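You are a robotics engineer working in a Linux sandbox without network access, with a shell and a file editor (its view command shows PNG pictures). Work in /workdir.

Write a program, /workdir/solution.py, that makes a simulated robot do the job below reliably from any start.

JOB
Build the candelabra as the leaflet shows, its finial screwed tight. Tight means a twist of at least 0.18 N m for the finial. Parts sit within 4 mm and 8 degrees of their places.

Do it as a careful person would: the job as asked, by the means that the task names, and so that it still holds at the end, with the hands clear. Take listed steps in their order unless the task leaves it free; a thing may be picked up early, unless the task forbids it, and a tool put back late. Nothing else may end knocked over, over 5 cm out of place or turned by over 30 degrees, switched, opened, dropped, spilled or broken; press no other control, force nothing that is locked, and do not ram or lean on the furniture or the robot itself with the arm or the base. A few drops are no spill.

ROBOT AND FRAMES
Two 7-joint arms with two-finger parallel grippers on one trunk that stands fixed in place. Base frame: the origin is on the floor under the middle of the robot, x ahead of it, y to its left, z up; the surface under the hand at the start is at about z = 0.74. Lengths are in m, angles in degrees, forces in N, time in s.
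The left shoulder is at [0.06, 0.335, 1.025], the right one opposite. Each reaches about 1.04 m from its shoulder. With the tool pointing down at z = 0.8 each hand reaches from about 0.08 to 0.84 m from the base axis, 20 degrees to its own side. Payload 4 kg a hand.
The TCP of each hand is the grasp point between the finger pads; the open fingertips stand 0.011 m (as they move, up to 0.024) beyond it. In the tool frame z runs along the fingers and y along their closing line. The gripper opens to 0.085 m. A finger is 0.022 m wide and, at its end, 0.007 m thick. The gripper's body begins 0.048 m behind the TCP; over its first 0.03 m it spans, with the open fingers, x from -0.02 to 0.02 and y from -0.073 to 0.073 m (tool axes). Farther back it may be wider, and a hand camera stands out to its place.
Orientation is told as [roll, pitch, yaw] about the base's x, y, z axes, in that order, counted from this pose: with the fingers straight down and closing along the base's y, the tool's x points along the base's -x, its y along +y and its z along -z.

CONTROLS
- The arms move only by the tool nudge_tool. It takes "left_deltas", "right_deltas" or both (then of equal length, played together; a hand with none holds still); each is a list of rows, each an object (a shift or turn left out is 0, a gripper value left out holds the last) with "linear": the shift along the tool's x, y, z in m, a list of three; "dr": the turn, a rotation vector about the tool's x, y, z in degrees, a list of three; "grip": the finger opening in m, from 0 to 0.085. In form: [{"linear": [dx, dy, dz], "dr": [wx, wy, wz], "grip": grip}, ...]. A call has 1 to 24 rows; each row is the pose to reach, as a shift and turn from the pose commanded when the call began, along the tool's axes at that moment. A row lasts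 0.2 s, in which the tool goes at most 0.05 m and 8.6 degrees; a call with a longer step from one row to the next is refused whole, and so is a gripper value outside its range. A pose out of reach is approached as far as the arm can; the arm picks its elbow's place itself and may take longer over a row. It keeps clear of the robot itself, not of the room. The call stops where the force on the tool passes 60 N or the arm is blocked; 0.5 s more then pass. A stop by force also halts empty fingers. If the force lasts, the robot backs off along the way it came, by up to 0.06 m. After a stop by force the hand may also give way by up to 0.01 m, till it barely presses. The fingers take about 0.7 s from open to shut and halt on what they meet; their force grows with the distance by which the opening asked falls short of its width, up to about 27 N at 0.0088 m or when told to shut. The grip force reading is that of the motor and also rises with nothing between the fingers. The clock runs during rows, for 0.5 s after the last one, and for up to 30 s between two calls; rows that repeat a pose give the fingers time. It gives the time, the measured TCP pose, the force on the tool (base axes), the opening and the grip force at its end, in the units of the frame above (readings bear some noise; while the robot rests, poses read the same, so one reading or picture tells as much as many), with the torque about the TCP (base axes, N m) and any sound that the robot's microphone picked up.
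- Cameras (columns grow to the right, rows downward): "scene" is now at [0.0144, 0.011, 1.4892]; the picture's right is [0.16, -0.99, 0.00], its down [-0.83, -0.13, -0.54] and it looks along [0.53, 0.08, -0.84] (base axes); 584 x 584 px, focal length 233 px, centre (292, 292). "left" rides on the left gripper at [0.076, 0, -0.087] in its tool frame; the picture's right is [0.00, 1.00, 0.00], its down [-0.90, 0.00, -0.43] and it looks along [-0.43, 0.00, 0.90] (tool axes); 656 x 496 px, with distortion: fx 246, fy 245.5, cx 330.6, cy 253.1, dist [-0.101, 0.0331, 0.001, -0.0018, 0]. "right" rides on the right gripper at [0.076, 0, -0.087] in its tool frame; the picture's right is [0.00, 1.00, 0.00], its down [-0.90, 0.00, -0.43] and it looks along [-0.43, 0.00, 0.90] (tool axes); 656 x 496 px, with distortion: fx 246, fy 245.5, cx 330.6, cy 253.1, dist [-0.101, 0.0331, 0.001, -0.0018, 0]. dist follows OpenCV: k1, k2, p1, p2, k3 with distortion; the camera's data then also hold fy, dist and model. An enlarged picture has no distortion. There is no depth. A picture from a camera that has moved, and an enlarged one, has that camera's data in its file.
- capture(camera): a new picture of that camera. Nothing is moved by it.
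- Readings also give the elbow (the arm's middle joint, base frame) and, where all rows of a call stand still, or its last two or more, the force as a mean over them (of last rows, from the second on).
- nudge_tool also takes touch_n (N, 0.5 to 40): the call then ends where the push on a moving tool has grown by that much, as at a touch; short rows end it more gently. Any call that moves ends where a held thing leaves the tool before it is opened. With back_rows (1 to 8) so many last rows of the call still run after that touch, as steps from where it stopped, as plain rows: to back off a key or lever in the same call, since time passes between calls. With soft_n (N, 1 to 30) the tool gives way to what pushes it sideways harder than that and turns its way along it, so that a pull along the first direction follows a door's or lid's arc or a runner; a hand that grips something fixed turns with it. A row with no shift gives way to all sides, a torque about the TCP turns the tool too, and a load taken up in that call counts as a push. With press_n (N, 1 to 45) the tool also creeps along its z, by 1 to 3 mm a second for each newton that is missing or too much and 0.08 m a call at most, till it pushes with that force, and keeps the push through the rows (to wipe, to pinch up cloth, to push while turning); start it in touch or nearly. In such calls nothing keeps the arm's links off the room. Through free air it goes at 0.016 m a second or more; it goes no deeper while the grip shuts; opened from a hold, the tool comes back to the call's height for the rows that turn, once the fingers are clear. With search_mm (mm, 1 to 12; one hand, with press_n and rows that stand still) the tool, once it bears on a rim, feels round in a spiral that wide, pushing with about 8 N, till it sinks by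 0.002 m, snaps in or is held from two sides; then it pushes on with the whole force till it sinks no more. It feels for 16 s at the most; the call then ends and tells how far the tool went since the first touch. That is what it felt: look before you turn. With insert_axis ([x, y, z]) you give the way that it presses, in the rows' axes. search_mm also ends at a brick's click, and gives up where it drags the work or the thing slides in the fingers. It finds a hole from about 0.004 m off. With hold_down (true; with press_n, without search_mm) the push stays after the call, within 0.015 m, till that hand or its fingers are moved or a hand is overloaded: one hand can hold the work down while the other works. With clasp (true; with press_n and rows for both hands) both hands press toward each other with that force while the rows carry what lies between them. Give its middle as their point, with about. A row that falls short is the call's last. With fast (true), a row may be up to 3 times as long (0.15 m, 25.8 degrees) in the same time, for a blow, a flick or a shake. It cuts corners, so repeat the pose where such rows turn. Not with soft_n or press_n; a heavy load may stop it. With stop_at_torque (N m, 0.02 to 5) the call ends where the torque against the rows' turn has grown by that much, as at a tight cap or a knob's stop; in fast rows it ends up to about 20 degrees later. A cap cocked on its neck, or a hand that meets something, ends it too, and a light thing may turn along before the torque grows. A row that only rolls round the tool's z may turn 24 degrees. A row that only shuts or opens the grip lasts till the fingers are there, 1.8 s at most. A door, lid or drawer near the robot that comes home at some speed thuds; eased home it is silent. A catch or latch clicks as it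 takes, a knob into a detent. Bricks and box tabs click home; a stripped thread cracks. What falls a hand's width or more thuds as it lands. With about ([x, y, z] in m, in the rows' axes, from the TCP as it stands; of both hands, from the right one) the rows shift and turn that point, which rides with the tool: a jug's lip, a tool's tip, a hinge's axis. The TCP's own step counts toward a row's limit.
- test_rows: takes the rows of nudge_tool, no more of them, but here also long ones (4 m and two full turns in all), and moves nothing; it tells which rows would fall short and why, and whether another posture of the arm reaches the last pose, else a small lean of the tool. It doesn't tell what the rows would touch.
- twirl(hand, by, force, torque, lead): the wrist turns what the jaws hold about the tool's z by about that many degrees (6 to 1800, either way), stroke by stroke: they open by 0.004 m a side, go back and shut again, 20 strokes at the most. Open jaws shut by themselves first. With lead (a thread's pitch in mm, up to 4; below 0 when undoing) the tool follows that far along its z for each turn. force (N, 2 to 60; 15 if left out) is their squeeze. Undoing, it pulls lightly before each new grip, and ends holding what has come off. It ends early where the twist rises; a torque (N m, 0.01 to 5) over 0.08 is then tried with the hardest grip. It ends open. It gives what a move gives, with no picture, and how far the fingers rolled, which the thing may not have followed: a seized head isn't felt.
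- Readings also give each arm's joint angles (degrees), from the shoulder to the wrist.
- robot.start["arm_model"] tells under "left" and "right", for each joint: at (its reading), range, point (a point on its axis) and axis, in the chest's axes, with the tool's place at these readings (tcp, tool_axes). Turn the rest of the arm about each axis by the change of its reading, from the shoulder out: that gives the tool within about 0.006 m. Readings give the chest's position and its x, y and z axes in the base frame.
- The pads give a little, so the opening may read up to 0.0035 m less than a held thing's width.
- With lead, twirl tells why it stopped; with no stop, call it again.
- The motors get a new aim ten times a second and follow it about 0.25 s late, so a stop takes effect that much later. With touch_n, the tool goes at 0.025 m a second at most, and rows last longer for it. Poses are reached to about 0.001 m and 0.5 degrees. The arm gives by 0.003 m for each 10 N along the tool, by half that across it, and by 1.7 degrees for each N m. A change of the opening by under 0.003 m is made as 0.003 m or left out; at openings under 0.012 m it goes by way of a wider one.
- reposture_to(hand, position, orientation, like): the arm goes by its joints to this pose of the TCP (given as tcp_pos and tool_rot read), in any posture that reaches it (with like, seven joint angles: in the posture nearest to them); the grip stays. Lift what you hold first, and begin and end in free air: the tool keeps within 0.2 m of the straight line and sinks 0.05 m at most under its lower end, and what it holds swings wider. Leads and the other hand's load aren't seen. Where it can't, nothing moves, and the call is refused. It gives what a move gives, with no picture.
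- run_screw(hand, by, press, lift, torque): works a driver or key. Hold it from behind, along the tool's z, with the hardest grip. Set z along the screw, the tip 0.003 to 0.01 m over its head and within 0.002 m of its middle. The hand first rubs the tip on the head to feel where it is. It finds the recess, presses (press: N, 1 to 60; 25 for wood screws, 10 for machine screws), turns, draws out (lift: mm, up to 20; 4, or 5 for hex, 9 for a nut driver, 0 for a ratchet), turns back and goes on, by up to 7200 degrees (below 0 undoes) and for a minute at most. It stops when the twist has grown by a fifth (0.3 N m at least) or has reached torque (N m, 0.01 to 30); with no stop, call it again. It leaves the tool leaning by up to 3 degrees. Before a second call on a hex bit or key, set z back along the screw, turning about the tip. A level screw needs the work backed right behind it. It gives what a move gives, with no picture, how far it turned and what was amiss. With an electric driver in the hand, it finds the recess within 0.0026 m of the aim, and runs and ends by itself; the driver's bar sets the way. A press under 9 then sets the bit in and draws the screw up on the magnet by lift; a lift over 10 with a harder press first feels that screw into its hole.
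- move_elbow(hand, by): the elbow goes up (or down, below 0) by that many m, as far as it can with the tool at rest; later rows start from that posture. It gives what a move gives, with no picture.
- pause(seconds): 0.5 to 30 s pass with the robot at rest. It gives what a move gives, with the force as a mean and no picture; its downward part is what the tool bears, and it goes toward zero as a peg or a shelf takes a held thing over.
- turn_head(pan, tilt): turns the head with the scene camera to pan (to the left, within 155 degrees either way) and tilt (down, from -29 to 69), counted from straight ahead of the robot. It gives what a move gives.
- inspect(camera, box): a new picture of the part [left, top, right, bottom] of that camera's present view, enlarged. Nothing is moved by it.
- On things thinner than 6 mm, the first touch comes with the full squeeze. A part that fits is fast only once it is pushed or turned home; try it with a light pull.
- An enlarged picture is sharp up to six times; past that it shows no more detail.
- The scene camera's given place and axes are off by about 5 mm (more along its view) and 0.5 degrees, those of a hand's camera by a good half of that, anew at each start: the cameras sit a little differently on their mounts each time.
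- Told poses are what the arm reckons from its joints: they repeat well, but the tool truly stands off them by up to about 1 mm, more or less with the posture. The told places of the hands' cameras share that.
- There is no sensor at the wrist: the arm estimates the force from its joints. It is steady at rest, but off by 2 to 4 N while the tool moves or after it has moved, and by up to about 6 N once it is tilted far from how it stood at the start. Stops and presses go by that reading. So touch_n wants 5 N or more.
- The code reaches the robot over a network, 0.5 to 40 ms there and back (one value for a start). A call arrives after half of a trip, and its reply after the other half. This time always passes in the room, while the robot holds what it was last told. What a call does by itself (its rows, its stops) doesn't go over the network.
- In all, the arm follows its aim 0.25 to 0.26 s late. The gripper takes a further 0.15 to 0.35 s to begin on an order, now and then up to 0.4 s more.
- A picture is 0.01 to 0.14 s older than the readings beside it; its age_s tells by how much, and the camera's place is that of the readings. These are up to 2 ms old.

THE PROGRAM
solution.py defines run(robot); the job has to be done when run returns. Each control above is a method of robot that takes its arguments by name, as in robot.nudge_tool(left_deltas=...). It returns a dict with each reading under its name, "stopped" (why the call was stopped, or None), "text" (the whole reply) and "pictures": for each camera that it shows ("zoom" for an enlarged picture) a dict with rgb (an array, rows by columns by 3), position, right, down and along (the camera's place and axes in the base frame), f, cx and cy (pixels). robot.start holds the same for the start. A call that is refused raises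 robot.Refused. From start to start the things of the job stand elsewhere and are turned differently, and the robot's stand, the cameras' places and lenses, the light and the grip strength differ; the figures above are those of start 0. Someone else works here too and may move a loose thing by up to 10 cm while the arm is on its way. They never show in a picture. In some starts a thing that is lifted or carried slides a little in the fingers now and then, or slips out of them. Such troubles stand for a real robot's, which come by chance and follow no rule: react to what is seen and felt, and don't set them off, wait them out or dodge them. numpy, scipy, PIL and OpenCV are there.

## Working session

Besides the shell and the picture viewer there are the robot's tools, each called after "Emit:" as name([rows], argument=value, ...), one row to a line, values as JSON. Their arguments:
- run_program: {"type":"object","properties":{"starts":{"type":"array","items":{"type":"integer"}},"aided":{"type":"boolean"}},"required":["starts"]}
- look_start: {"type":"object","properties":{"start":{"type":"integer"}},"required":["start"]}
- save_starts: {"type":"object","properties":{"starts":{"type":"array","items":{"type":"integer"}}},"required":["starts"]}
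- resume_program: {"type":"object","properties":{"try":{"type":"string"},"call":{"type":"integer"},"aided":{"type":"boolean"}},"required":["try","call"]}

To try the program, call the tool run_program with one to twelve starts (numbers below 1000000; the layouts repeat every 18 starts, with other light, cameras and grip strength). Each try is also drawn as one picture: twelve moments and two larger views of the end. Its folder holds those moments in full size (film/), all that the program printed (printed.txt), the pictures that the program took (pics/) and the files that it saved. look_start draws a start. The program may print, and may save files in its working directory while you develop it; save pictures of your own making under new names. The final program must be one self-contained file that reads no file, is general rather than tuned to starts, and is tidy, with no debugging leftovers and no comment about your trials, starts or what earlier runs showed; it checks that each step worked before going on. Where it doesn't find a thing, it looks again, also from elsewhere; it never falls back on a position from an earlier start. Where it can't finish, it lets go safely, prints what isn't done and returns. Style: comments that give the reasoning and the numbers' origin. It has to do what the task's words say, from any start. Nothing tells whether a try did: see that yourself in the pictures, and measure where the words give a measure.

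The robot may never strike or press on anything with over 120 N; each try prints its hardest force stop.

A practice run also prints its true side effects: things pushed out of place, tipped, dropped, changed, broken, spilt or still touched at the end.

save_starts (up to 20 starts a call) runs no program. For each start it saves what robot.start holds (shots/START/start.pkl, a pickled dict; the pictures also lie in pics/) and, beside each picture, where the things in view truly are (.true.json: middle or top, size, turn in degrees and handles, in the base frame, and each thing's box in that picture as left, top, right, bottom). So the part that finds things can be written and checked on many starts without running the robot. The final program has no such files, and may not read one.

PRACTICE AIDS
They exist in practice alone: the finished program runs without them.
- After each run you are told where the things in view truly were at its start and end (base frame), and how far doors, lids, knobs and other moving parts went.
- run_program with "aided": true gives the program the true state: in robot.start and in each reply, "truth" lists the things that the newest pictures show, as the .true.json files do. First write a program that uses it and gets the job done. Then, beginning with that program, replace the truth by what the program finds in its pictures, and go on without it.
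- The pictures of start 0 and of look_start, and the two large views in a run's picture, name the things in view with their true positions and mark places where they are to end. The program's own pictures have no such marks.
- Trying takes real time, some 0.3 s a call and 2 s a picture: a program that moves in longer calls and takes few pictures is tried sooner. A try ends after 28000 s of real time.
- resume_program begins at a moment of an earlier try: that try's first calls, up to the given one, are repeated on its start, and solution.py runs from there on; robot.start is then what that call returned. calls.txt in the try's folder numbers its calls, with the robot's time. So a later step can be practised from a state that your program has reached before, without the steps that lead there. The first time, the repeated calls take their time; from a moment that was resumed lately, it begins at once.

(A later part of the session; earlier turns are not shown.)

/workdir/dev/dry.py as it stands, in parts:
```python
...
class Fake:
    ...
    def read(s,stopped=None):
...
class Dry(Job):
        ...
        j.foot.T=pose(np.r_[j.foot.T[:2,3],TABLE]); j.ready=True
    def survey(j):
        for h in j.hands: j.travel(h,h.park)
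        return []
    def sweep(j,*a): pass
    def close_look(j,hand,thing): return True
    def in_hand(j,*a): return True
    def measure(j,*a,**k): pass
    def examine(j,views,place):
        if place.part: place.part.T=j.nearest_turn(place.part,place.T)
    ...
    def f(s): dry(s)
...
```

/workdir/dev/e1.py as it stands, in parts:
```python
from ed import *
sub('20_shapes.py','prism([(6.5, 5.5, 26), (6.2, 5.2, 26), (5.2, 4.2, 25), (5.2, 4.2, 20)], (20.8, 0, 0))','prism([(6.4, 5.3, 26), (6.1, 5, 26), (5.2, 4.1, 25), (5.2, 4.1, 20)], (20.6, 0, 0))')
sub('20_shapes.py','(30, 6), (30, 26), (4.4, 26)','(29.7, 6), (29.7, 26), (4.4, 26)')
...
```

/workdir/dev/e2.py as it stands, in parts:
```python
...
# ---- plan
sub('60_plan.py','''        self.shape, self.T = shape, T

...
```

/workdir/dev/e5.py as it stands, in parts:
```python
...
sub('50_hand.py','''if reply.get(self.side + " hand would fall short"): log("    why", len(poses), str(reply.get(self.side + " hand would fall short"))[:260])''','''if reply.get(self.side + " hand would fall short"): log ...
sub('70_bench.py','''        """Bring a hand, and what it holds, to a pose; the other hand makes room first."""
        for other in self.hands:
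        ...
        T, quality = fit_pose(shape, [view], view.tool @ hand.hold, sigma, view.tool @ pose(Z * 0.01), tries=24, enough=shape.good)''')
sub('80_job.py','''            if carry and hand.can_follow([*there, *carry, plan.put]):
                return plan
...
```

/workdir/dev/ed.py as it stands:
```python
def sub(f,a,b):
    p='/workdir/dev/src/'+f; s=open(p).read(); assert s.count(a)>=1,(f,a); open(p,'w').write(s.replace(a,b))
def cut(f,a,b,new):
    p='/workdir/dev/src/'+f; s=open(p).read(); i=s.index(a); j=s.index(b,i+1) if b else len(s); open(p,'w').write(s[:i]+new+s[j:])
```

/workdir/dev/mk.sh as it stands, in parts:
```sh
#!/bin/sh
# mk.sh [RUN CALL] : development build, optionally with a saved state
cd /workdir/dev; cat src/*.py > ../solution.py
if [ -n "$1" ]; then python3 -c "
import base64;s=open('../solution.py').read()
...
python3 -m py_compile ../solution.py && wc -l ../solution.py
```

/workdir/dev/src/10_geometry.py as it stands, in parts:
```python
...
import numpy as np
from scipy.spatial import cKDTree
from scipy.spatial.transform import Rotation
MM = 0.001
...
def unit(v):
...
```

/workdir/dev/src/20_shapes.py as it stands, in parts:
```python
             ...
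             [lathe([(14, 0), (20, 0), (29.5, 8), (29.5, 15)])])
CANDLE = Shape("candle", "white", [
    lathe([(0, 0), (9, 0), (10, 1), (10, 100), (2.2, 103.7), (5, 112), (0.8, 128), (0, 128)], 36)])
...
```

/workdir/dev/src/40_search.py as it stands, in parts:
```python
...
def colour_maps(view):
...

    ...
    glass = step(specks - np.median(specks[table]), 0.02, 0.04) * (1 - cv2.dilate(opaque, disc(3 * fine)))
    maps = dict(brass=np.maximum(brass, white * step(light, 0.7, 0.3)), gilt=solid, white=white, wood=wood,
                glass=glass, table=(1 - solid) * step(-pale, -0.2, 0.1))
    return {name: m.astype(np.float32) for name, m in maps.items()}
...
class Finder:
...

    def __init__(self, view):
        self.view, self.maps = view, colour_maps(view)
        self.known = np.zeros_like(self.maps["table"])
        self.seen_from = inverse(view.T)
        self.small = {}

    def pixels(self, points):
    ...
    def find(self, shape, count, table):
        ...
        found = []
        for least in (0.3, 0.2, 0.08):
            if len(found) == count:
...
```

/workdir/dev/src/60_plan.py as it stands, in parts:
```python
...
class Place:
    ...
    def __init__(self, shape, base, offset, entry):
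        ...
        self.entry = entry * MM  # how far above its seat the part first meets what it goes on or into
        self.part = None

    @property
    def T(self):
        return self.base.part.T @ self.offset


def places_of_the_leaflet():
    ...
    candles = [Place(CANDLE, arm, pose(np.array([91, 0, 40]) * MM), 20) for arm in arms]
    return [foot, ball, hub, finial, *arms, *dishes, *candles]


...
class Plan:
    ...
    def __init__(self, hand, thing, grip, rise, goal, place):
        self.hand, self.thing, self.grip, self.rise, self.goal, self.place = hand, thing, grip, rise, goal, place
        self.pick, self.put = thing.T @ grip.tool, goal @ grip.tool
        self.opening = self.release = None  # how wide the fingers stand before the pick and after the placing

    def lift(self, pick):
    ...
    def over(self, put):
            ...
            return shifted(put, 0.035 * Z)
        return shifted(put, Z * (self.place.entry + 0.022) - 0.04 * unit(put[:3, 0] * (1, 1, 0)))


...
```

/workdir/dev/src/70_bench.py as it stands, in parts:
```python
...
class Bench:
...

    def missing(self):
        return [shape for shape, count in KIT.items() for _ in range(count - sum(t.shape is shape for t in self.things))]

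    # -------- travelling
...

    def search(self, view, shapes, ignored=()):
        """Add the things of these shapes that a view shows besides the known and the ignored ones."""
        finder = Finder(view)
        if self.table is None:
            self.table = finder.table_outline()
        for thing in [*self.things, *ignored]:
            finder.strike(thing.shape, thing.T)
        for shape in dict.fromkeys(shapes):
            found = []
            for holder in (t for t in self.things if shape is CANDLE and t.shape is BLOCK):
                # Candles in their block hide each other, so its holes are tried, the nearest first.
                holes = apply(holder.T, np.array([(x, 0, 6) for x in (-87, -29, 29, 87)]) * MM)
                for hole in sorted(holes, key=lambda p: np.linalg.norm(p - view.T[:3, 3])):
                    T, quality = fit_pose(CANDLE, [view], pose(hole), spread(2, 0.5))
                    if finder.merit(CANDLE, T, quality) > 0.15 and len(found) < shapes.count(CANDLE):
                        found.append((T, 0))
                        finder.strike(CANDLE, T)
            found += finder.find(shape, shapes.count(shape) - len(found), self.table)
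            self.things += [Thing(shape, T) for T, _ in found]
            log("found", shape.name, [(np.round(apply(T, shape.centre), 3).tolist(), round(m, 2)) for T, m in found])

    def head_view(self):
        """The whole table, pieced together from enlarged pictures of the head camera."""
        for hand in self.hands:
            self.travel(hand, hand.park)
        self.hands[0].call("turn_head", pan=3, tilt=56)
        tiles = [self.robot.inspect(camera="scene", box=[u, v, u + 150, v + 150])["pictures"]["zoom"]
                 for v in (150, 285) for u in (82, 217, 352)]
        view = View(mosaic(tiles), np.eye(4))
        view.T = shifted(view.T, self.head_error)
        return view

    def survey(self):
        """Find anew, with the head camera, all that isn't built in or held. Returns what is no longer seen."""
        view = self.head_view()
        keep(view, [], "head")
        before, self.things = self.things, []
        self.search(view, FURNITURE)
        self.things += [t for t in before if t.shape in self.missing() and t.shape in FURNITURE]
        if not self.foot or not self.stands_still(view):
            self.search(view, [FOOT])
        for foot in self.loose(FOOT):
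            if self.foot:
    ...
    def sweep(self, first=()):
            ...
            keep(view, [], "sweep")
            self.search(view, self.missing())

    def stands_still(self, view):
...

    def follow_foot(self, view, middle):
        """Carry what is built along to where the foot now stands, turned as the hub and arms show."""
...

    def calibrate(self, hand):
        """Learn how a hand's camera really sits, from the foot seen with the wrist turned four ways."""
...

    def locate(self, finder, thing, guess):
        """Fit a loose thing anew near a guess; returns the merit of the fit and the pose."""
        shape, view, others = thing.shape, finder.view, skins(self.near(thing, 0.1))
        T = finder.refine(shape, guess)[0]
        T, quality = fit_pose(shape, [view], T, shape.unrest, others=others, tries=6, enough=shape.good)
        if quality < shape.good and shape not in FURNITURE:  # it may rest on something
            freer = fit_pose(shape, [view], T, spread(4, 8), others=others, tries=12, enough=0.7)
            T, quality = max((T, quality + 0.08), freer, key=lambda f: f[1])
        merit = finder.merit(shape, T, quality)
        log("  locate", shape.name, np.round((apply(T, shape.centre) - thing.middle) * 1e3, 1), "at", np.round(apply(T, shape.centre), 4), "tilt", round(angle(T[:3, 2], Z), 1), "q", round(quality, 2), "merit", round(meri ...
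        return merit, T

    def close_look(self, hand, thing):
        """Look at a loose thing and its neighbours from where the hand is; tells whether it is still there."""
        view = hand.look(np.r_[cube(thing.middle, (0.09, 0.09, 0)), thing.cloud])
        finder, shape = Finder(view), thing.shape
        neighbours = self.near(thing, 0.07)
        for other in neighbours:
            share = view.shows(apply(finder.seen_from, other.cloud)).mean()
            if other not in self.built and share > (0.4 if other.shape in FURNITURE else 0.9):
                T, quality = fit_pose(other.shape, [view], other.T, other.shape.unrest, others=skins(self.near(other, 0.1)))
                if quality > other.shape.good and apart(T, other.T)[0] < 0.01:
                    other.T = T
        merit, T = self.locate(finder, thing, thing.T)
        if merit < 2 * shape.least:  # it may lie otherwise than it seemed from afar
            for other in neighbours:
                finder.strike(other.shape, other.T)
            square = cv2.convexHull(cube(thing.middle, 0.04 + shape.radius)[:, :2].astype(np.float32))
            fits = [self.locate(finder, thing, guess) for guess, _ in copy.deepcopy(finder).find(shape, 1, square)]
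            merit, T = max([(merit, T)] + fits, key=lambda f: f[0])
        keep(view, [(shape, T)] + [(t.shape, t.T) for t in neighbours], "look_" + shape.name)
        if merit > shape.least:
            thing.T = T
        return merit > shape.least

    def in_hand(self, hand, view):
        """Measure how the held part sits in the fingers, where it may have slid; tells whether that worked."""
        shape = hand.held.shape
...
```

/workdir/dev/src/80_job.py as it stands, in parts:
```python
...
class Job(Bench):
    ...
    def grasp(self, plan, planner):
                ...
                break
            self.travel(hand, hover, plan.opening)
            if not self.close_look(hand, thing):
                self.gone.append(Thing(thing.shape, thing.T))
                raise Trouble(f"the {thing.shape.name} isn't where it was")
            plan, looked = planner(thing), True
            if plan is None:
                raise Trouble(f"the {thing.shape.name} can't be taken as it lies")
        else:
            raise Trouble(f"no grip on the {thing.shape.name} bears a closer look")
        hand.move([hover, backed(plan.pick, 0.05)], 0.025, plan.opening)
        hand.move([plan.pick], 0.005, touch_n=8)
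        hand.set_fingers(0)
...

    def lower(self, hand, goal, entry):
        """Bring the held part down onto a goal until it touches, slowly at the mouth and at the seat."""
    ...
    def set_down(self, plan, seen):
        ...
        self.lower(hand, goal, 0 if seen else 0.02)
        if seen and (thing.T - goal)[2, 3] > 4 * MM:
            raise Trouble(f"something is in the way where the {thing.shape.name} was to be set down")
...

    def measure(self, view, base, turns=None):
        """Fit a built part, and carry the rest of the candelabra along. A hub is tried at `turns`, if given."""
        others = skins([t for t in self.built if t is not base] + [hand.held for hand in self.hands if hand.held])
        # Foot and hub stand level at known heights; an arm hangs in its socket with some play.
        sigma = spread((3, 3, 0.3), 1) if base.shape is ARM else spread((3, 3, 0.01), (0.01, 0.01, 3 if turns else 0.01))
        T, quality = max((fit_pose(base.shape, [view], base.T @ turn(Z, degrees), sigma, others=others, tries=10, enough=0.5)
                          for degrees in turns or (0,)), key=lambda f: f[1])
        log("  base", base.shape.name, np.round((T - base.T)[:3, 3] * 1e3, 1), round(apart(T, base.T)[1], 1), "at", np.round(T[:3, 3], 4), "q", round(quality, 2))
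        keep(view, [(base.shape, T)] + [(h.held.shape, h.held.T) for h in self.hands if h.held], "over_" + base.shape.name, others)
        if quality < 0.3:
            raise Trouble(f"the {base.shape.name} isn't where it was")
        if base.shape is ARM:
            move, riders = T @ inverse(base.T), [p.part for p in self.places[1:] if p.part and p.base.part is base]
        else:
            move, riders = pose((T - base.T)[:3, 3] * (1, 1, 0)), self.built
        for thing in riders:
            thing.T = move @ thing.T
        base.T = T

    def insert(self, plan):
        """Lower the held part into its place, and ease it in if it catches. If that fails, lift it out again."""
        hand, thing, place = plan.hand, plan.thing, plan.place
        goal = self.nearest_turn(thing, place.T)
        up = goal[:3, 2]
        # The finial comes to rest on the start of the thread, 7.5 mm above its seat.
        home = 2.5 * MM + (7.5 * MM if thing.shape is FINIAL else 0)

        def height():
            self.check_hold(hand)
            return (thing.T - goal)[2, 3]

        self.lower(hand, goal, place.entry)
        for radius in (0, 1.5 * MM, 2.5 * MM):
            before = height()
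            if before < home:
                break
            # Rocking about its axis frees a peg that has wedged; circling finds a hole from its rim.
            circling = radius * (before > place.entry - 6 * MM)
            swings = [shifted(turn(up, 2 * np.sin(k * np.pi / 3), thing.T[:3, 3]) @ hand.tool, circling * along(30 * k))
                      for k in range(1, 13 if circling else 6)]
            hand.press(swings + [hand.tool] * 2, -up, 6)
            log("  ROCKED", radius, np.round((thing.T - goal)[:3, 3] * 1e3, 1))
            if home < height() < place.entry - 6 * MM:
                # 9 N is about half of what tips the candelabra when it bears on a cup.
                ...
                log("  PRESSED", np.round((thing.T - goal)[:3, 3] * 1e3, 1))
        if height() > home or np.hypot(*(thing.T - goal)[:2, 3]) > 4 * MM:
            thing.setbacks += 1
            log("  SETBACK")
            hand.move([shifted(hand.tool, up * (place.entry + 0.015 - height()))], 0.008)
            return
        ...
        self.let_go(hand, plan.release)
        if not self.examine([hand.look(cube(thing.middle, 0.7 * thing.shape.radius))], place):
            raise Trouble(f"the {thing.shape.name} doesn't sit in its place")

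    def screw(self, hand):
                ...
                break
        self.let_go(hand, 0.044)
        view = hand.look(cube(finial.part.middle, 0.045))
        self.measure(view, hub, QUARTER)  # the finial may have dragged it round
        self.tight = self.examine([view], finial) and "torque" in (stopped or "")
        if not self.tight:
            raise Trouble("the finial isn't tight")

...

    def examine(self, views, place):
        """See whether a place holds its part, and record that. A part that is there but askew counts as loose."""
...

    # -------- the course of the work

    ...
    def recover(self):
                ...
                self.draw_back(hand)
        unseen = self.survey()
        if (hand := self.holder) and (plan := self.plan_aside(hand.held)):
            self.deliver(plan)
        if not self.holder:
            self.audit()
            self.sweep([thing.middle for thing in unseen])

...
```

```bash
cd /workdir/dev; cat > /tmp/e.py <<'E'
from ed import *
# --- colour of wax, and the floor
sub('40_search.py','''    maps = dict(brass=np.maximum(brass, white * step(light, 0.7, 0.3)), gilt=solid, white=white, wood=wood,
''','''    # Next to their block the candles take on its tint, up to (0.23, 0.31).
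    wax = np.maximum(white, step(pale - yellow, 0.09, 0.1) * step(pale, 0.27, 0.08) * step(light, 0.2, 0.2))
    maps = dict(brass=np.maximum(brass, white * step(light, 0.7, 0.3)), gilt=solid, wax=wax, wood=wood,
''')
sub('20_shapes.py','Shape("candle", "white"','Shape("candle", "wax"')
sub('40_search.py','''    def __init__(self, view):
        self.view, self.maps = view, colour_maps(view)
        self.known = np.zeros_like(self.maps["table"])
        self.seen_from = inverse(view.T)
        self.small = {}
''','''    def __init__(self, view, table=None):
        self.view, self.maps = view, colour_maps(view)
        self.known = np.zeros_like(self.maps["table"])
        self.seen_from = inverse(view.T)
        self.small = {}
        if table is not None:  # the floor beyond its edges is as pale as wax
            points = view.on_plane(np.indices(self.known.shape)[::-1].transpose(1, 2, 0), TABLE)[..., :2]
            for *outward, offset in ConvexHull(table[:, 0]).equations:
                self.maps["wax"] *= points @ outward + offset < 0
''')
sub('10_geometry.py','import cKDTree','import ConvexHull, cKDTree')
sub('40_search.py','for least in (0.3, 0.2, 0.08):','for least in (0.3, 0.2, shape.least):')
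# --- searching
cut('70_bench.py','    def search(self','    def head_view','''    def search(self, view, shapes, known):
        """The things of these shapes that a view shows besides some known ones."""
        finder, things = Finder(view, self.table), []
        for thing in known:
            finder.strike(thing.shape, thing.T)
        for shape in dict.fromkeys(shapes):
            found = []
            for holder in (t for t in [*known, *things] if shape is CANDLE and t.shape is BLOCK):
                # Candles in their block hide each other, so its holes are tried, the nearest first.
                holes = apply(holder.T, np.array([(x, 0, 6) for x in (-87, -29, 29, 87)]) * MM)
                for hole in sorted(holes, key=lambda p: np.linalg.norm(p - view.T[:3, 3])):
                    T, quality = fit_pose(CANDLE, [view], pose(hole), spread(2, 0.5))
                    if finder.merit(CANDLE, T, quality) > CANDLE.least and len(found) < shapes.count(CANDLE):
                        found.append((T, finder.merit(CANDLE, T, quality)))
                        finder.strike(CANDLE, T)
            found += finder.find(shape, shapes.count(shape) - len(found), self.table)
            things += [Thing(shape, T) for T, _ in found]
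            log("found", shape.name, [(np.round(apply(T, shape.centre), 3).tolist(), round(m, 2)) for T, m in found])
        return things

''')
cut('70_bench.py','''        return view

    def survey''','    def sweep','''        if self.table is None:
            self.table = Finder(view).table_outline()
        keep(view, [], "head")
        return view

    def renew(self, old, new):
        """Put things that were found anew in the place of the old ones. Returns those that are no longer seen."""
        unseen = []
        for thing in old:
            same = [t for t in new if t.shape is thing.shape and np.linalg.norm(t.middle - thing.middle) < 8 * MM]
            if not same:
                unseen.append(thing)
            elif apart(same[0].T, thing.T)[1] < 15:
                same[0].T = thing.T  # it may have been measured from near by
        self.things = [t for t in self.things if t not in old] + new
        return unseen

    def find_fixtures(self, view):
        """Find the furniture in the head's view, and the foot if it has moved. What is built goes along with it."""
        furniture = self.search(view, FURNITURE, [])
        self.renew([t for t in self.things if t.shape in (new.shape for new in furniture)], furniture)
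        if self.foot and not self.stands_still(view):
            for foot in self.search(view, [FOOT], furniture):
                move = pose((foot.middle - self.foot.middle) * (1, 1, 0))
                for thing in self.built:
                    thing.T = move @ thing.T

    def find_parts(self, view, askew=()):
        """Find the parts that lie on the table in the head's view. Returns those that are no longer seen."""
        old = [t for t in self.loose() if t not in askew and all(t is not hand.held for hand in self.hands)]
        known = [t for t in self.things if t not in old]
        return self.renew(old, self.search(view, self.missing(known), known + self.gone))

    def survey(self):
        view = self.head_view()
        self.find_fixtures(view)
        self.find_parts(view)

''')
sub('70_bench.py','''    def missing(self):
        return [shape for shape, count in KIT.items() for _ in range(count - sum(t.shape is shape for t in self.things))]
''','''    def missing(self, known=None):
        shapes = [t.shape for t in (self.things if known is None else known)]
        return [shape for shape, count in KIT.items() for _ in range(count - shapes.count(shape))]
''')
sub('70_bench.py','''            self.search(view, self.missing())
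''','''            self.things += self.search(view, self.missing(), self.things)
''')
cut('70_bench.py','    def follow_foot','    def calibrate','')
cut('70_bench.py','    def locate','    def in_hand','''    def locate(self, finder, thing, guess):
        """Fit a loose thing anew near a guess; returns the merit of the fit, its quality and the pose."""
        shape, view, others = thing.shape, finder.view, skins(self.near(thing, 0.1))
        T = finder.refine(shape, guess)[0]
        T, quality = fit_pose(shape, [view], T, shape.unrest, others=others, tries=6, enough=shape.good)
        if quality < shape.good:  # it may rest on something
            freer = fit_pose(shape, [view], T, spread(4, 8), others=others, tries=12, enough=0.7)
            T, quality = max((T, quality + 0.08), freer, key=lambda f: f[1])
        merit = finder.merit(shape, T, quality)
        log("  locate", shape.name, np.round((apply(T, shape.centre) - thing.middle) * 1e3, 1), "at", np.round(apply(T, shape.centre), 4), "tilt", round(angle(T[:3, 2], Z), 1), "q", round(quality, 2), "merit", round(merit, 2))
        return merit, quality, T

    def close_look(self, hand, thing):
        """Look at a loose thing and its neighbours from where the hand is; tells whether it is still there."""
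        view = hand.look(np.r_[cube(thing.middle, (0.09, 0.09, 0)), thing.cloud])
        finder, shape = Finder(view, self.table), thing.shape
        neighbours = self.near(thing, 0.07)
        for other in neighbours:
            share = view.shows(apply(finder.seen_from, other.cloud)).mean()
            if other not in self.built and share > (0.4 if other.shape in FURNITURE else 0.9):
                T, quality = fit_pose(other.shape, [view], other.T, other.shape.unrest, others=skins(self.near(other, 0.1)))
                if quality > other.shape.good and apart(T, other.T)[0] < 0.01:
                    other.T = T
        merit, quality, T = self.locate(finder, thing, thing.T)
        clear = quality > 0.75 and merit > 0.5 * shape.least  # its edges leave no doubt
        if not clear and merit < 2 * shape.least:  # it may lie otherwise than it seemed from afar
            for other in neighbours:
                finder.strike(other.shape, other.T)
            square = cv2.convexHull(cube(thing.middle, 0.04 + shape.radius)[:, :2].astype(np.float32))
            fits = [self.locate(finder, thing, guess) for guess, _ in copy.deepcopy(finder).find(shape, 1, square)]
            merit, _, T = max([(merit, quality, T)] + fits, key=lambda f: f[0])
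        keep(view, [(shape, T)] + [(t.shape, t.T) for t in neighbours], "look_" + shape.name)
        if there := clear or merit > shape.least:
            thing.T = T
        return there

''')
# --- the waiting pose
sub('60_plan.py','''        return shifted(put, Z * (self.place.entry + 0.022) - 0.04 * unit(put[:3, 0] * (1, 1, 0)))
''','''        above, aside = shifted(put, Z * (self.place.entry + 0.022)), -unit(put[:3, 0] * (1, 1, 0))
        return next((T for d in (0.04, 0.02) if np.isfinite(self.hand.strain(T := shifted(above, d * aside)))), above)
''')
sub('60_plan.py','''        self.pick, self.put = thing.T @ grip.tool, goal @ grip.tool
        self.opening = self.release = None  # how wide the fingers stand before the pick and after the placing
''','''        self.put = goal @ grip.tool
        self.opening = self.release = None  # how wide the fingers stand before the pick and after the placing

    @property
    def pick(self):
        return self.thing.T @ self.grip.tool
''')
sub('60_plan.py','''        self.part = None

    @property
    def T(self):
        return self.base.part.T @ self.offset
''','''        self.part = None
        self.cover = None        # the place right on top of this one

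    @property
    def T(self):
        return self.base.part.T @ self.offset
''')
sub('60_plan.py','''    return [foot, ball, hub, finial, *arms, *dishes, *candles]
''','''    for lower, upper in zip([foot, ball, hub, *arms, *dishes], [ball, hub, finial, *dishes, *candles]):
        lower.cover = upper
    return [foot, ball, hub, finial, *arms, *dishes, *candles]
''')
# --- the job
sub('80_job.py','''            self.travel(hand, hover, plan.opening)
            if not self.close_look(hand, thing):
                self.gone.append(Thing(thing.shape, thing.T))
                raise Trouble(f"the {thing.shape.name} isn't where it was")
            plan, looked = planner(thing), True
            if plan is None:
                raise Trouble(f"the {thing.shape.name} can't be taken as it lies")
''','''            self.travel(hand, hover, plan.opening)
            before = thing.T
            if not self.close_look(hand, thing):
                self.gone.append(Thing(thing.shape, thing.T))
                raise Trouble(f"the {thing.shape.name} isn't where it was")
            distance, degrees = apart(before, thing.T)
            if not looked or distance > 2 * MM or degrees > 3:  # else the plan has been borne out
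                plan, looked = planner(thing), True
            if plan is None:
                raise Trouble(f"the {thing.shape.name} can't be taken as it lies")
''')
sub('80_job.py','if seen and (thing.T - goal)[2, 3] > 4 * MM:','if seen and (thing.T - goal)[2, 3] > 8 * MM:')
cut('80_job.py','    def measure(self','    def insert','''    def measure(self, view, base, turns=None):
        """Fit a built part, and carry the rest of the candelabra along. A hub is tried at `turns`, if given."""
        others = skins([t for t in self.built if t is not base] + [hand.held for hand in self.hands if hand.held])
        # Foot and hub stand level at known heights; an arm hangs in its socket with some play.
        sigma = spread((3, 3, 0.3), (0.4, 0.4, 2)) if base.shape is ARM else spread((3, 3, 0.01), (0.01, 0.01, 3 if turns else 0.01))
        T, quality = max((fit_pose(base.shape, [view], base.T @ turn(Z, degrees), sigma, others=others, tries=10, enough=0.5)
                          for degrees in turns or (0,)), key=lambda f: f[1])
        log("  base", base.shape.name, np.round((T - base.T)[:3, 3] * 1e3, 1), round(apart(T, base.T)[1], 1), "at", np.round(T[:3, 3], 4), "q", round(quality, 2))
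        keep(view, [(base.shape, T)] + [(h.held.shape, h.held.T) for h in self.hands if h.held], "over_" + base.shape.name, others)
        if quality < 0.3:
            raise Trouble(f"the {base.shape.name} isn't where it was")
        if base.shape is ARM:
            move, riders = T @ inverse(base.T), [p.part for p in self.places[1:] if p.part and p.base.part is base]
        else:
            move, riders = pose((T - base.T)[:3, 3] * (1, 1, 0)), self.built
        for thing in riders:
            thing.T = move @ thing.T
        base.T = T

    def measure_turn(self, views):
        """Find how the hub is turned: by its arms, which show that far better, or else by its sockets."""
        hub = self.places[2].part
        arms = [p.offset for p in self.places if p.shape is ARM and p.part]
        best = 0, None
        for degrees in sorted(range(-180, 180, 4), key=abs) if arms else ():
            def moved(x):
                return shifted(hub.T, (x[0], x[1], 0)) @ turn(Z, degrees + x[2])

            x, quality = fit(ARM, [v for v in views for _ in arms],
                             lambda x: [inverse(v.T) @ moved(x) @ arm for v in views for arm in arms], np.array([MM, MM, 3]))
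            best = max(best, (quality, moved(x)), key=lambda f: f[0])
            if quality > 0.45:
                break
        log("  turn", round(best[0], 2), arms and round(apart(best[1], hub.T)[1], 1))
        if best[0] < 0.3:
            return self.measure(views[0], hub, QUARTER)
        move = best[1] @ inverse(hub.T)
        for thing in self.built[1:]:
            thing.T = move @ thing.T

''')
cut('80_job.py','''        # The finial comes to rest on the start''','''            # Rocking about''','''        # The finial comes to rest on the start of the thread, 7.5 mm above its seat.
        home = 7.5 * MM if thing.shape is FINIAL else 0

        def height():
            self.check_hold(hand)
            return (thing.T - goal)[2, 3] - home

        self.lower(hand, goal, place.entry)
        for radius in (0, 1.5 * MM, 2.5 * MM, 0):
            before = height()
            if before < 1 * MM:
                break
''')
sub('80_job.py','circling = radius * (before > place.entry - 6 * MM)','circling = radius * (before > mouth)')
sub('80_job.py','''        home = 7.5 * MM if thing.shape is FINIAL else 0
''','''        home = 7.5 * MM if thing.shape is FINIAL else 0
        mouth = place.entry - home - 6 * MM  # higher than this, the part hasn't entered
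''')
sub('80_job.py','if home < height() < place.entry - 6 * MM:','if 1 * MM < height() < mouth:')
sub('80_job.py','if height() > home or np.hypot','if height() > 2.5 * MM or np.hypot')
sub('80_job.py','up * (place.entry + 0.015 - height())','up * (mouth + 0.021 - height())')
sub('80_job.py','''        if not self.examine([hand.look(cube(thing.middle, 0.7 * thing.shape.radius))], place):
            raise Trouble(f"the {thing.shape.name} doesn't sit in its place")
''','''        self.confirm(hand.look(cube(thing.middle, 0.7 * thing.shape.radius)), place)
''')
sub('80_job.py','''        self.let_go(hand, 0.044)
        view = hand.look(cube(finial.part.middle, 0.045))
        self.measure(view, hub, QUARTER)  # the finial may have dragged it round
        self.tight = self.examine([view], finial) and "torque" in (stopped or "")
        if not self.tight:
''','''        self.tight = "torque" in (stopped or "")
        self.let_go(hand, 0.044)
        view = hand.look(cube(finial.part.middle, 0.045))
        self.measure(view, hub, QUARTER)  # the finial may have dragged it round
        self.confirm(view, finial)
        if not self.tight:
''')
cut('80_job.py','    def examine(self','    # -------- the course','''    # -------- checking what is built

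    def sighting(self, views, place, least):
        """The pose at which pictures show a place's part, or None, and whether it is seated.

        `least` is the share of a good fit's quality that the part has to show.
        """
        shape = place.shape
        others = skins([t for t in self.built if t is not place.part])
        goal = self.nearest_turn(place.part, place.T) if place.part else place.T
        spin = 15 if shape in (BALL, FINIAL, HUB) else 2
        T, quality = fit_pose(shape, views, goal, spread((2.5, 2.5, 1.5), (1.5, 1.5, spin)), others=others, tries=16,
                              enough=shape.good)
        for height in place.entry * np.array([0.5, 1]) if quality < 0.7 * shape.good else ():
            perched = fit_pose(shape, views, shifted(goal, Z * height), spread(4, (8, 8, spin)), others=others, tries=10,
                               enough=shape.good)
            if perched[1] - 0.1 > quality:  # a freer fit always finds a little more
                T, quality = perched[0], perched[1] - 0.1
        off = apply(T, shape.centre) - apply(goal, shape.centre)
        log("  seated", shape.name, np.round(off * 1e3, 1), round(angle(T[:3, 2], goal[:3, 2]), 1), "q", round(quality, 2), "" if place.part else "(empty)")
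        keep(views[0], [(shape, T)], "seated_" + shape.name, others)
        if quality < least * shape.good:
            return None, False
        # A seated arm droops by 1.3 mm. A part can't be beside its seat and as low, so the height tells most.
        seated = off[2] < (2 if shape is ARM else 3) * MM and np.linalg.norm(off) < 7 * MM and angle(T[:3, 2], goal[:3, 2]) < 7
        return (goal if seated and shape is not ARM else T), seated

    def confirm(self, view, place):
        """Check a part that has just gone in. It stays on the record till an audit says otherwise."""
        T, seated = self.sighting([view], place, 0.55)
        if not seated:
            raise Trouble(f"the {place.shape.name} isn't seen sitting in its place")
        place.part.T = T

    def record(self, place, T, seated):
        """Note what was seen at a place. A part that is there but askew counts as loose, and is returned in a list."""
        thing, place.part = place.part or Thing(place.shape, T), None
        self.things = self.others(thing)
        if place.shape is FINIAL and not seated:
            self.tight = False
        if T is None:
            return []
        threaded = place.shape is FINIAL and angle(T[:3, 2], Z) < 7 and np.hypot(*(T - place.T)[:2, 3]) < 3 * MM
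        thing.T, place.part = T, thing if seated or threaded else None
        self.things.append(thing)
        return [] if place.part else [thing]

    def look_down(self, point, half, distance, slant, rolls):
        """Views of a point from above and from several sides, by the nearer of the free hands."""
        hand = min(self.hands, key=lambda hand: (hand is self.holder, np.linalg.norm(point - hand.shoulder)))
        views = []
        for roll in rolls:
            self.travel(hand, self.viewpoint(hand, point, distance, roll, (slant, 0)), FULL)
            views.append(hand.look(cube(point, half)))
        return views

    def audit(self):
        """Look the candelabra over and bring the record up to date. Returns the parts that sit on it askew."""
        views = self.look_down(self.foot.T[:3, 3] + 0.17 * Z, (0.11, 0.11, 0.08), 0.27, 0.17, (-50, 50))
        self.measure(views[0], self.foot)
        if self.places[2].part:
            self.measure_turn(views)
        askew = []
        for place in self.places[:0:-1]:
            if place.part and not (place.cover and place.cover.part):  # what bears a seated part is seated itself
                T, seated = self.sighting(views, place, 0.55)
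                if not seated:  # nothing comes off the record on one look
                    middle = apply(place.T, place.shape.centre)
                    T, seated = self.sighting(self.look_down(middle, place.shape.radius, 0.2, 0.4, (80, -80)), place, 0.55)
                askew += self.record(place, T, seated)
        for place in self.places[1:]:  # a part that slipped from the fingers may have dropped into its place
            middle = place.base.part and apply(place.T, place.shape.centre)
            if not place.part and place.shape is self.wanted() and all(np.linalg.norm(t.middle - middle) > 0.04 for t in askew):
                askew += self.record(place, *self.sighting(views, place, 1))
        return askew

''')
sub('80_job.py','''        unseen = self.survey()
        if (hand := self.holder) and (plan := self.plan_aside(hand.held)):
            self.deliver(plan)
        if not self.holder:
            self.audit()
            self.sweep''','''        view = self.head_view()
        self.find_fixtures(view)
        unseen = self.find_parts(view, self.audit())
        if (hand := self.holder) and (plan := self.plan_aside(hand.held)):
            self.deliver(plan)
        if not self.holder:
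            self.sweep''')
E
python3 /tmp/e.py; sed -i 's/^import ed//' /tmp/e.py; ./mk.sh 2>&1 | tail -3; sed -n 80,110p dry.py
```

```text
1989 ../solution.py
        put=goal@inverse(hand.hold); hand.move([shifted(put,Z*(entry+0.02)),put],0.03)
    def first_plan(j,*a,**k):
        p=Job.first_plan(j,*a,**k)
        if p: j.robot.width=p.grip.width
        return p
Hand.look=lambda *a:None
LAY=pickle.load(open('/workdir/dev/layouts.pkl','rb'))
def perturbed(layout,seed):
    """Shuffle the loose things about and shift the whole a little."""
    rng=np.random.default_rng(seed); things=[Thing(SH[n],T.copy()) for n,T in layout[0]]
    for t in things:
        if t.shape in FURNITURE or t.shape is CANDLE or t.cloud[:,2].min()>TABLE+0.003: continue
        tree=cKDTree(np.concatenate([o.cloud for o in things if o is not t])[:,:2])
        for _ in range(20):
            T=pose(along(rng.uniform(0,360))*rng.uniform(0,0.02 if t.shape is FOOT else 0.08))@turn(Z,rng.uniform(0,360),t.middle)@t.T; c=apply(T,t.shape.cloud)
            if tree.query(c[:,:2])[0].min()>0.012 and c[:,0].min()>0.24 and c[:,0].max()<0.9 and abs(c[:,1]).max()<0.62: t.T=T; break
    return [(t.shape.name,t.T) for t in things],layout[1]
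def dry(s,verbose=False):
    lines=[]; r=Fake()
    def lg(*a):
        lines.append(f'{r.t:.0f} '+' '.join(map(str,a)))
        if verbose: print(lines[-1],flush=True)
    tools.log=lg; tools.checkpoint=lambda j:None; tools.posture_text=lambda h:str(h.joints); tools.print=lambda *a:lg(*a)
    j=Dry(r); j.layout=LAY[s%18] if s<18 else perturbed(LAY[s%18],s); t=time.process_time()
    try: j.build()
    except Exception: lg(traceback.format_exc())
    open(f'/tmp/dry{s}.txt','w').write('\n'.join(lines)+'\n')
    n=lambda w:sum(w in l for l in lines)
    print(s,'built',len(j.built),'picks',n('gripped'),'trouble',n('TROUBLE'),'why',n('why'),'nocarry',n('no carry'),'resets',r.resets,'t',round(r.t),'cpu',round(time.process_time()-t),'EXC' if n('Traceback') else '',flush=True)
    return j
if __name__=='__main__':Traceback (most recent call last):
  File "/tmp/e.py", line 1, in <module>
    from ed import *
ModuleNotFoundError: No module named 'ed'
```

```bash
cd /workdir/dev; cat >> /tmp/e.py <<'E'
sub('80_job.py','''            if place.part and not (place.cover and place.cover.part):  # what bears a seated part is seated itself
''','''            # What bears a seated part is seated itself.
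            if place.part and not any(p.part for p in self.places if p.base is place or p is place.cover):
''')
sub('80_job.py','''            middle = place.base.part and apply(place.T, place.shape.centre)
            if not place.part and place.shape is self.wanted() and all(np.linalg.norm(t.middle - middle) > 0.04 for t in askew):
''','''            if not place.part and place.shape is self.wanted() and not askew:
''')
E
PYTHONPATH=. python3 /tmp/e.py; ./mk.sh; ls ../runs/020_start25/pics | head -8; cat ../runs/020_start25/pics/788_zoom.json | head -c 600
```

```text
2062 ../solution.py
000_left.json
000_left.png
000_right.json
000_right.png
000_scene.json
000_scene.png
001_left.json
001_left.png
{"position": [0.5307, -0.2745, 0.9609], "right": [-0.354, -0.9352, -0.0003], "down": [-0.9321, 0.3528, -0.0824], "along": [0.0772, -0.0289, -0.9966], "f": 421.7, "cx": 322.1, "cy": 267.8, "age_s": 0.027}
```

```bash
cd /workdir; cat > dev/a1.py <<'E'
import sys,os; sys.path.insert(0,'dev')
os.environ['OMP_NUM_THREADS']=os.environ['OPENBLAS_NUM_THREADS']='1'
import tools
from tools import *
from PIL import Image
cv2.setNumThreads(1)
def audits(run):
    ks=sorted(glob.glob(f'runs/{run}/k*.pkl')); Z_=sorted(glob.glob(f'runs/{run}/pics/*_zoom.json'),key=lambda f:int(os.path.basename(f).split('_')[0])); J=[json.load(open(z)) for z in Z_]
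    for a,b in zip(ks,ks[1:]):
        if 'over_foot' in a and 'over_hub' in b:
            v,_,things=kept(b)
            i=[k for k,j in enumerate(J) if np.linalg.norm(j['position']-v.told[:3,3])<2e-4 and abs(j['cx']-.5-v.centre[0])<.2]
            if not i: continue
            im=[np.abs(np.array(Image.open(Z_[k][:-4]+'png').convert('RGB'))[::20,::20]-v.rgb[::20,::20]).mean() for k in i]; k=i[int(np.argmin(im))]+1
            pic=dict(J[k],rgb=np.array(Image.open(Z_[k][:-4]+'png').convert('RGB')))
            w=View(pic,inverse(v.told)@v.T,camera_pose(pic)@inverse(v.told)@v.tool,v.opening)
            yield os.path.basename(a)[:4],[v,w],things
def job_of(things):
    j=Job.__new__(Job); j.places=places_of_the_leaflet(); j.things=things; j.hands=[]; j.tight=True
    j.places[0].part=[t for t in things if t.shape is FOOT][0]
    for p in j.places[1:]:
        if p.base.part: p.part=next((t for t in things if t.shape is p.shape and np.linalg.norm(t.T[:3,3]-p.T[:3,3])<0.009),None)
    return j
if __name__=='__main__':
  for run in sys.argv[1:]:
    for n,(name,views,things) in enumerate(audits(run)):
        if n>3: break
        j=job_of(things); out=[]
        tools.log=lambda *a: out.append(a)
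        hub=j.places[2].part; T0=hub.T.copy(); move=turn(Z,7,hub.T[:3,3])
        for t in j.built[1:]: t.T=move@t.T
        t0=time.time(); j.measure_turn(views)
        s=f"{run[4:]} {name} turn q{out[0][1]} err {apart(T0,hub.T)[1]:.1f} {time.time()-t0:.0f}s |"
        for p in j.places[3:]:
            if p.base.part:
                out.clear(); T,ok=j.sighting(views,p,0.55); a=out[0]
                s+=f" {p.shape.name[0] if p.part else p.shape.name[0].upper()}{a[5]*100:.0f}{'' if ok else '!'}"
        print(s,flush=True)
E
(python3 dev/a1.py 020_start22 020_start23 020_start24 020_start26 018_start19 > /tmp/o1 2>&1 &) ; python3 dev/a1.py 020_start25 020_start27 020_start30 020_start31 018_start20 > /tmp/o2 2>&1; sleep 20; cat /tmp/o1 /tmp/o2
```

```text
start22 k023 turn q0 err 0.1 3s | f70 A26! A11! A26! A14!
start22 k031 turn q0 err 0.1 3s | f71 A10! A9! A15! A9!
start22 k073 turn q0.51 err 0.2 1s | f69 a62 a69 a66 a51 d79 d83 d85 d65 c69 c73 C21! C76
start22 k092 turn q0.51 err 7.0 0s | f67 a58 a65 a63 a51 d79 d82 d86 d67 c85 c77 C25! C85
start23 k021 turn q0 err 0.1 3s | f82 A2! A7! A26! A13!
start23 k067 turn q0.51 err 0.3 1s | f65 a62 a68 a72 a67 d80 d84 d85 d80 c85 c81 c78 c77
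start24 k021 turn q0 err 0.1 3s | f64 A7! A8! A11! A19!
start24 k062 turn q0.55 err 0.2 1s | f67 a67 a59 a69 a63 d83 d76 d82 d77 c77 C20! C22! c82
start24 k081 turn q0.52 err 1.8 1s | f68 a68 a60 a70 a64 d82 d75 d77 d78 c78 c81 c74 c83
start26 k019 turn q0 err 0.3 3s | f73 A8! A3! A7! A26!
start26 k026 turn q0 err 0.3 3s | f74 A17! A7! A9! A10!
start26 k069 turn q0.54 err 0.0 1s | f74 a65 a72 a72 a64 d83 d88 d87 d75 c88 c82 c83 c76
start19 k019 turn q0 err 0.4 3s | f70 A20! A12! A23! A31!
start19 k060 turn q0.5 err 0.3 1s | f62 a60 a72 a63 a61 d72 d82 d77 d79 c75 c74 c66 c76
start25 k024 turn q0 err 0.5 3s | f72 A9! A27! A13! A4!
start25 k032 turn q0.65 err 0.1 0s | f65 A5! A9! A7! a69 D8! C17!
start25 k072 turn q0.52 err 0.7 1s | f69 a67 a63 a69 a67 d81 d82 d85 d86 c81 c86 c81 c79
start25 k089 turn q0.52 err 2.6 1s | f67 a64 a62 a65 a68 d79 D82 d86 d87 c81 c87 c84 c79
start27 k021 turn q0 err 23.4 3s | f76 A10! A12! A4! A31!
start27 k038 turn q0.54 err 0.1 1s | f63 A5! a68 a65 A10! D13! D11! C18! C15!
start27 k049 turn q0.55 err 1.1 0s | f63 A6! a67 a63 A9! D13! D14! C19! C15!
start27 k091 turn q0.5 err 0.9 1s | f62 a61 a68 a63 a66 d77 d81 d81 d77 c74 c68 c74 c74
start30 k021 turn q0 err 0.0 3s | f63 A12! A11! A13! A20!
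start30 k047 turn q0.51 err 0.0 1s | f63 a57 a60 a61! A5! D9! D11! D6! C17! C18! C16!
start30 k056 turn q0.5 err 0.8 0s | f63 a58 a61 a61 A5! D10! D12! D12! C18! C17! C25!
start30 k086 turn q0.47 err 0.8 1s | f62 a54 a61 a60 a56 d69 d70 d72 d73 C19! c68 c71 C17!
start31 k019 turn q0 err 0.1 3s | f69 A6! A7! A17! A21!
start31 k060 turn q0.46 err 0.1 1s | f70 a61 a64 a59 a63 d79 d82 d75 d76 c76 c76 c76 c72
start20 k019 turn q0 err 0.4 3s | f75 A23! A6! A2! A10!
start20 k040 turn q0.5 err 0.2 1s | f71 a58 a58 a61 a60 D8! D8! D11! D9! C12! C14! C13! C14!
start20 k071 turn q0.5 err 0.1 1s | f63 a64 a62 a62 a65 d78 d78 d81 d74 c71 c80 c77 c65
start20 k089 turn q0.49 err 0.1 1s | f63 a63 a63 a63 a64 d77 d78 d80 d75 c75 c82 c75 c65
```

```bash
cd /workdir; cat > dev/a2.py <<'E'
import sys; sys.path.insert(0,'dev')
from a1 import *
out=[]; tools.log=lambda *a: out.append(a)
for run in sys.argv[1:]:
    s=run[4:]+' '
    for name,views,things in audits(run):
        j=job_of(things)
        if len(j.built)<5: continue
        j.measure_turn(views); z=[]
        for p in j.places[4:8]:
            if p.part: out.clear(); j.sighting(views,p,.55); z.append(float(out[0][2][2]))
        s+=f'{z} '
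        if len(s)>100: break
    s+=' | '
    for f in sorted(glob.glob(f'runs/{run}/k*seated_arm.pkl'))[:4]:
        v,items,things=kept(f); j=job_of(things); p=min(j.places[4:8],key=lambda p:apart(p.T,items[0][1])[0])
        out.clear(); j.sighting([v],p,.55); s+=f'{out[0][2][2]} '
    s+=' | empty '
    for f in sorted(glob.glob(f'runs/{run}/k*over_foot.pkl'))[:3]:
        v,items,things=kept(f); j=job_of(things); p=next(p for p in j.places if not p.part)
        out.clear(); j.sighting([v],p,.55); s+=f'{p.shape.name}{out[0][5]} '
    print(s,flush=True)
E
(python3 dev/a2.py 020_start22 020_start23 020_start24 020_start26 > /tmp/o1 2>&1 &) ; python3 dev/a2.py 020_start25 020_start27 020_start30 020_start31  > /tmp/o2 2>&1; sleep 8; cat /tmp/o1 /tmp/o2
```

```text
start22 [-2.3, -1.9, -1.1, -1.8] [0.2, 0.3, 1.1, 0.0] [-0.9, -0.9, -0.2] [-0.4, -1.0, 0.2] [-2.0, -1.5, -0.8]  | -1.5 -1.7 -2.1 -0.8  | empty ball0.13 ball0.17 hub0.2 
start23 [-1.3, -0.3, 1.5, -0.4]  | -1.9 3.3 -0.2 -1.5  | empty ball0.17 hub0.16 finial0.26 
start24 [-1.5, -0.3, -1.3, -0.4] [-1.8, 0.1, -2.1, -1.1]  | -1.6 -0.5 -0.2 -1.4  | empty ball0.2 hub0.21 finial0.18 
start26 [-1.1, -0.9, -0.1, -1.3]  | -1.1 -0.4 -1.0 -2.8  | empty ball0.18 hub0.13 finial0.21 
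start25 [-0.4] [-1.2, -1.0, -0.9, -1.0] [-0.6, -1.3, -0.2, -0.7] [-0.8, -1.2, -0.3, -0.2] [-0.3, -1.6, 0.3, -0.5]  | -1.3 0.1 -1.0 -1.2  | empty ball0.23 ball0.2 hub0.17 
start27 [-0.0, 0.0] [-0.4, -0.6] [-0.6, -1.4, -1.1, -1.7]  | -1.8 -1.7 0.5 0.7  | empty ball0.17 hub0.15 finial0.23 
start30 [-0.4, 0.6, 2.1] [0.3, 1.0, 2.0] [-2.2, -0.5, 0.7, -2.0] [-1.0, 0.9, 1.1, -0.2]  | -1.5 -1.1 -1.2 0.4  | empty ball0.13 ball0.2 hub0.15 
start31 [-2.1, -0.5, -1.5, -0.7]  | 0.2 -1.4 -1.9 -1.3  | empty ball0.19 hub0.16 finial0.21 
```

```bash
cd /workdir/dev; cat > /tmp/e.py <<'E'
from ed import *
sub('80_job.py','''    def sighting(self, views, place, least):
        """The pose at which pictures show a place's part, or None, and whether it is seated.

        `least` is the share of a good fit's quality that the part has to show.
        """
''','''    def sighting(self, views, place):
        """The pose at which pictures show a place's part, or None, and whether it is seated."""
''')
sub('80_job.py','if quality < least * shape.good:\n','if quality < 0.7 * shape.good:  # at an empty place, chance edges give up to half of a good fit\n')
sub('80_job.py','place, 0.55)','place)')
sub('80_job.py','self.sighting(views, place, 1)','self.sighting(views, place)')
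E
PYTHONPATH=. python3 /tmp/e.py; python3 - <<'E'
s=open('dry.py').read()
i=s.index('    def survey(j):'); k=s.index('    def sweep')
s=s[:i]+'''    def head_view(j):
        for h in j.hands: j.travel(h,h.park)
    def find_fixtures(j,v): pass
    def find_parts(j,*a): return []
    def measure_turn(j,v): pass
'''+s[k:]
i=s.index('    def examine(j'); k=s.index('    def lower')
s=s[:i]+'''    def sighting(j,views,place):
        return (j.nearest_turn(place.part,place.T),True) if place.part else (None,False)
'''+s[k:]
open('dry.py','w').write(s)
E
sed -i 's/j.sighting(views,p,0.55)/j.sighting(views,p)/; s/,p,.55)/,p)/g' a1.py a2.py; ./mk.sh; (python3 dry.py 4 > /tmp/o1 2>&1 &); python3 dry.py 10; sleep 5; cat /tmp/o1
```

```text
2059 ../solution.py
10 built 16 picks 18 trouble 0 why 0 nocarry 0 resets 4 t 341 cpu 50 
```

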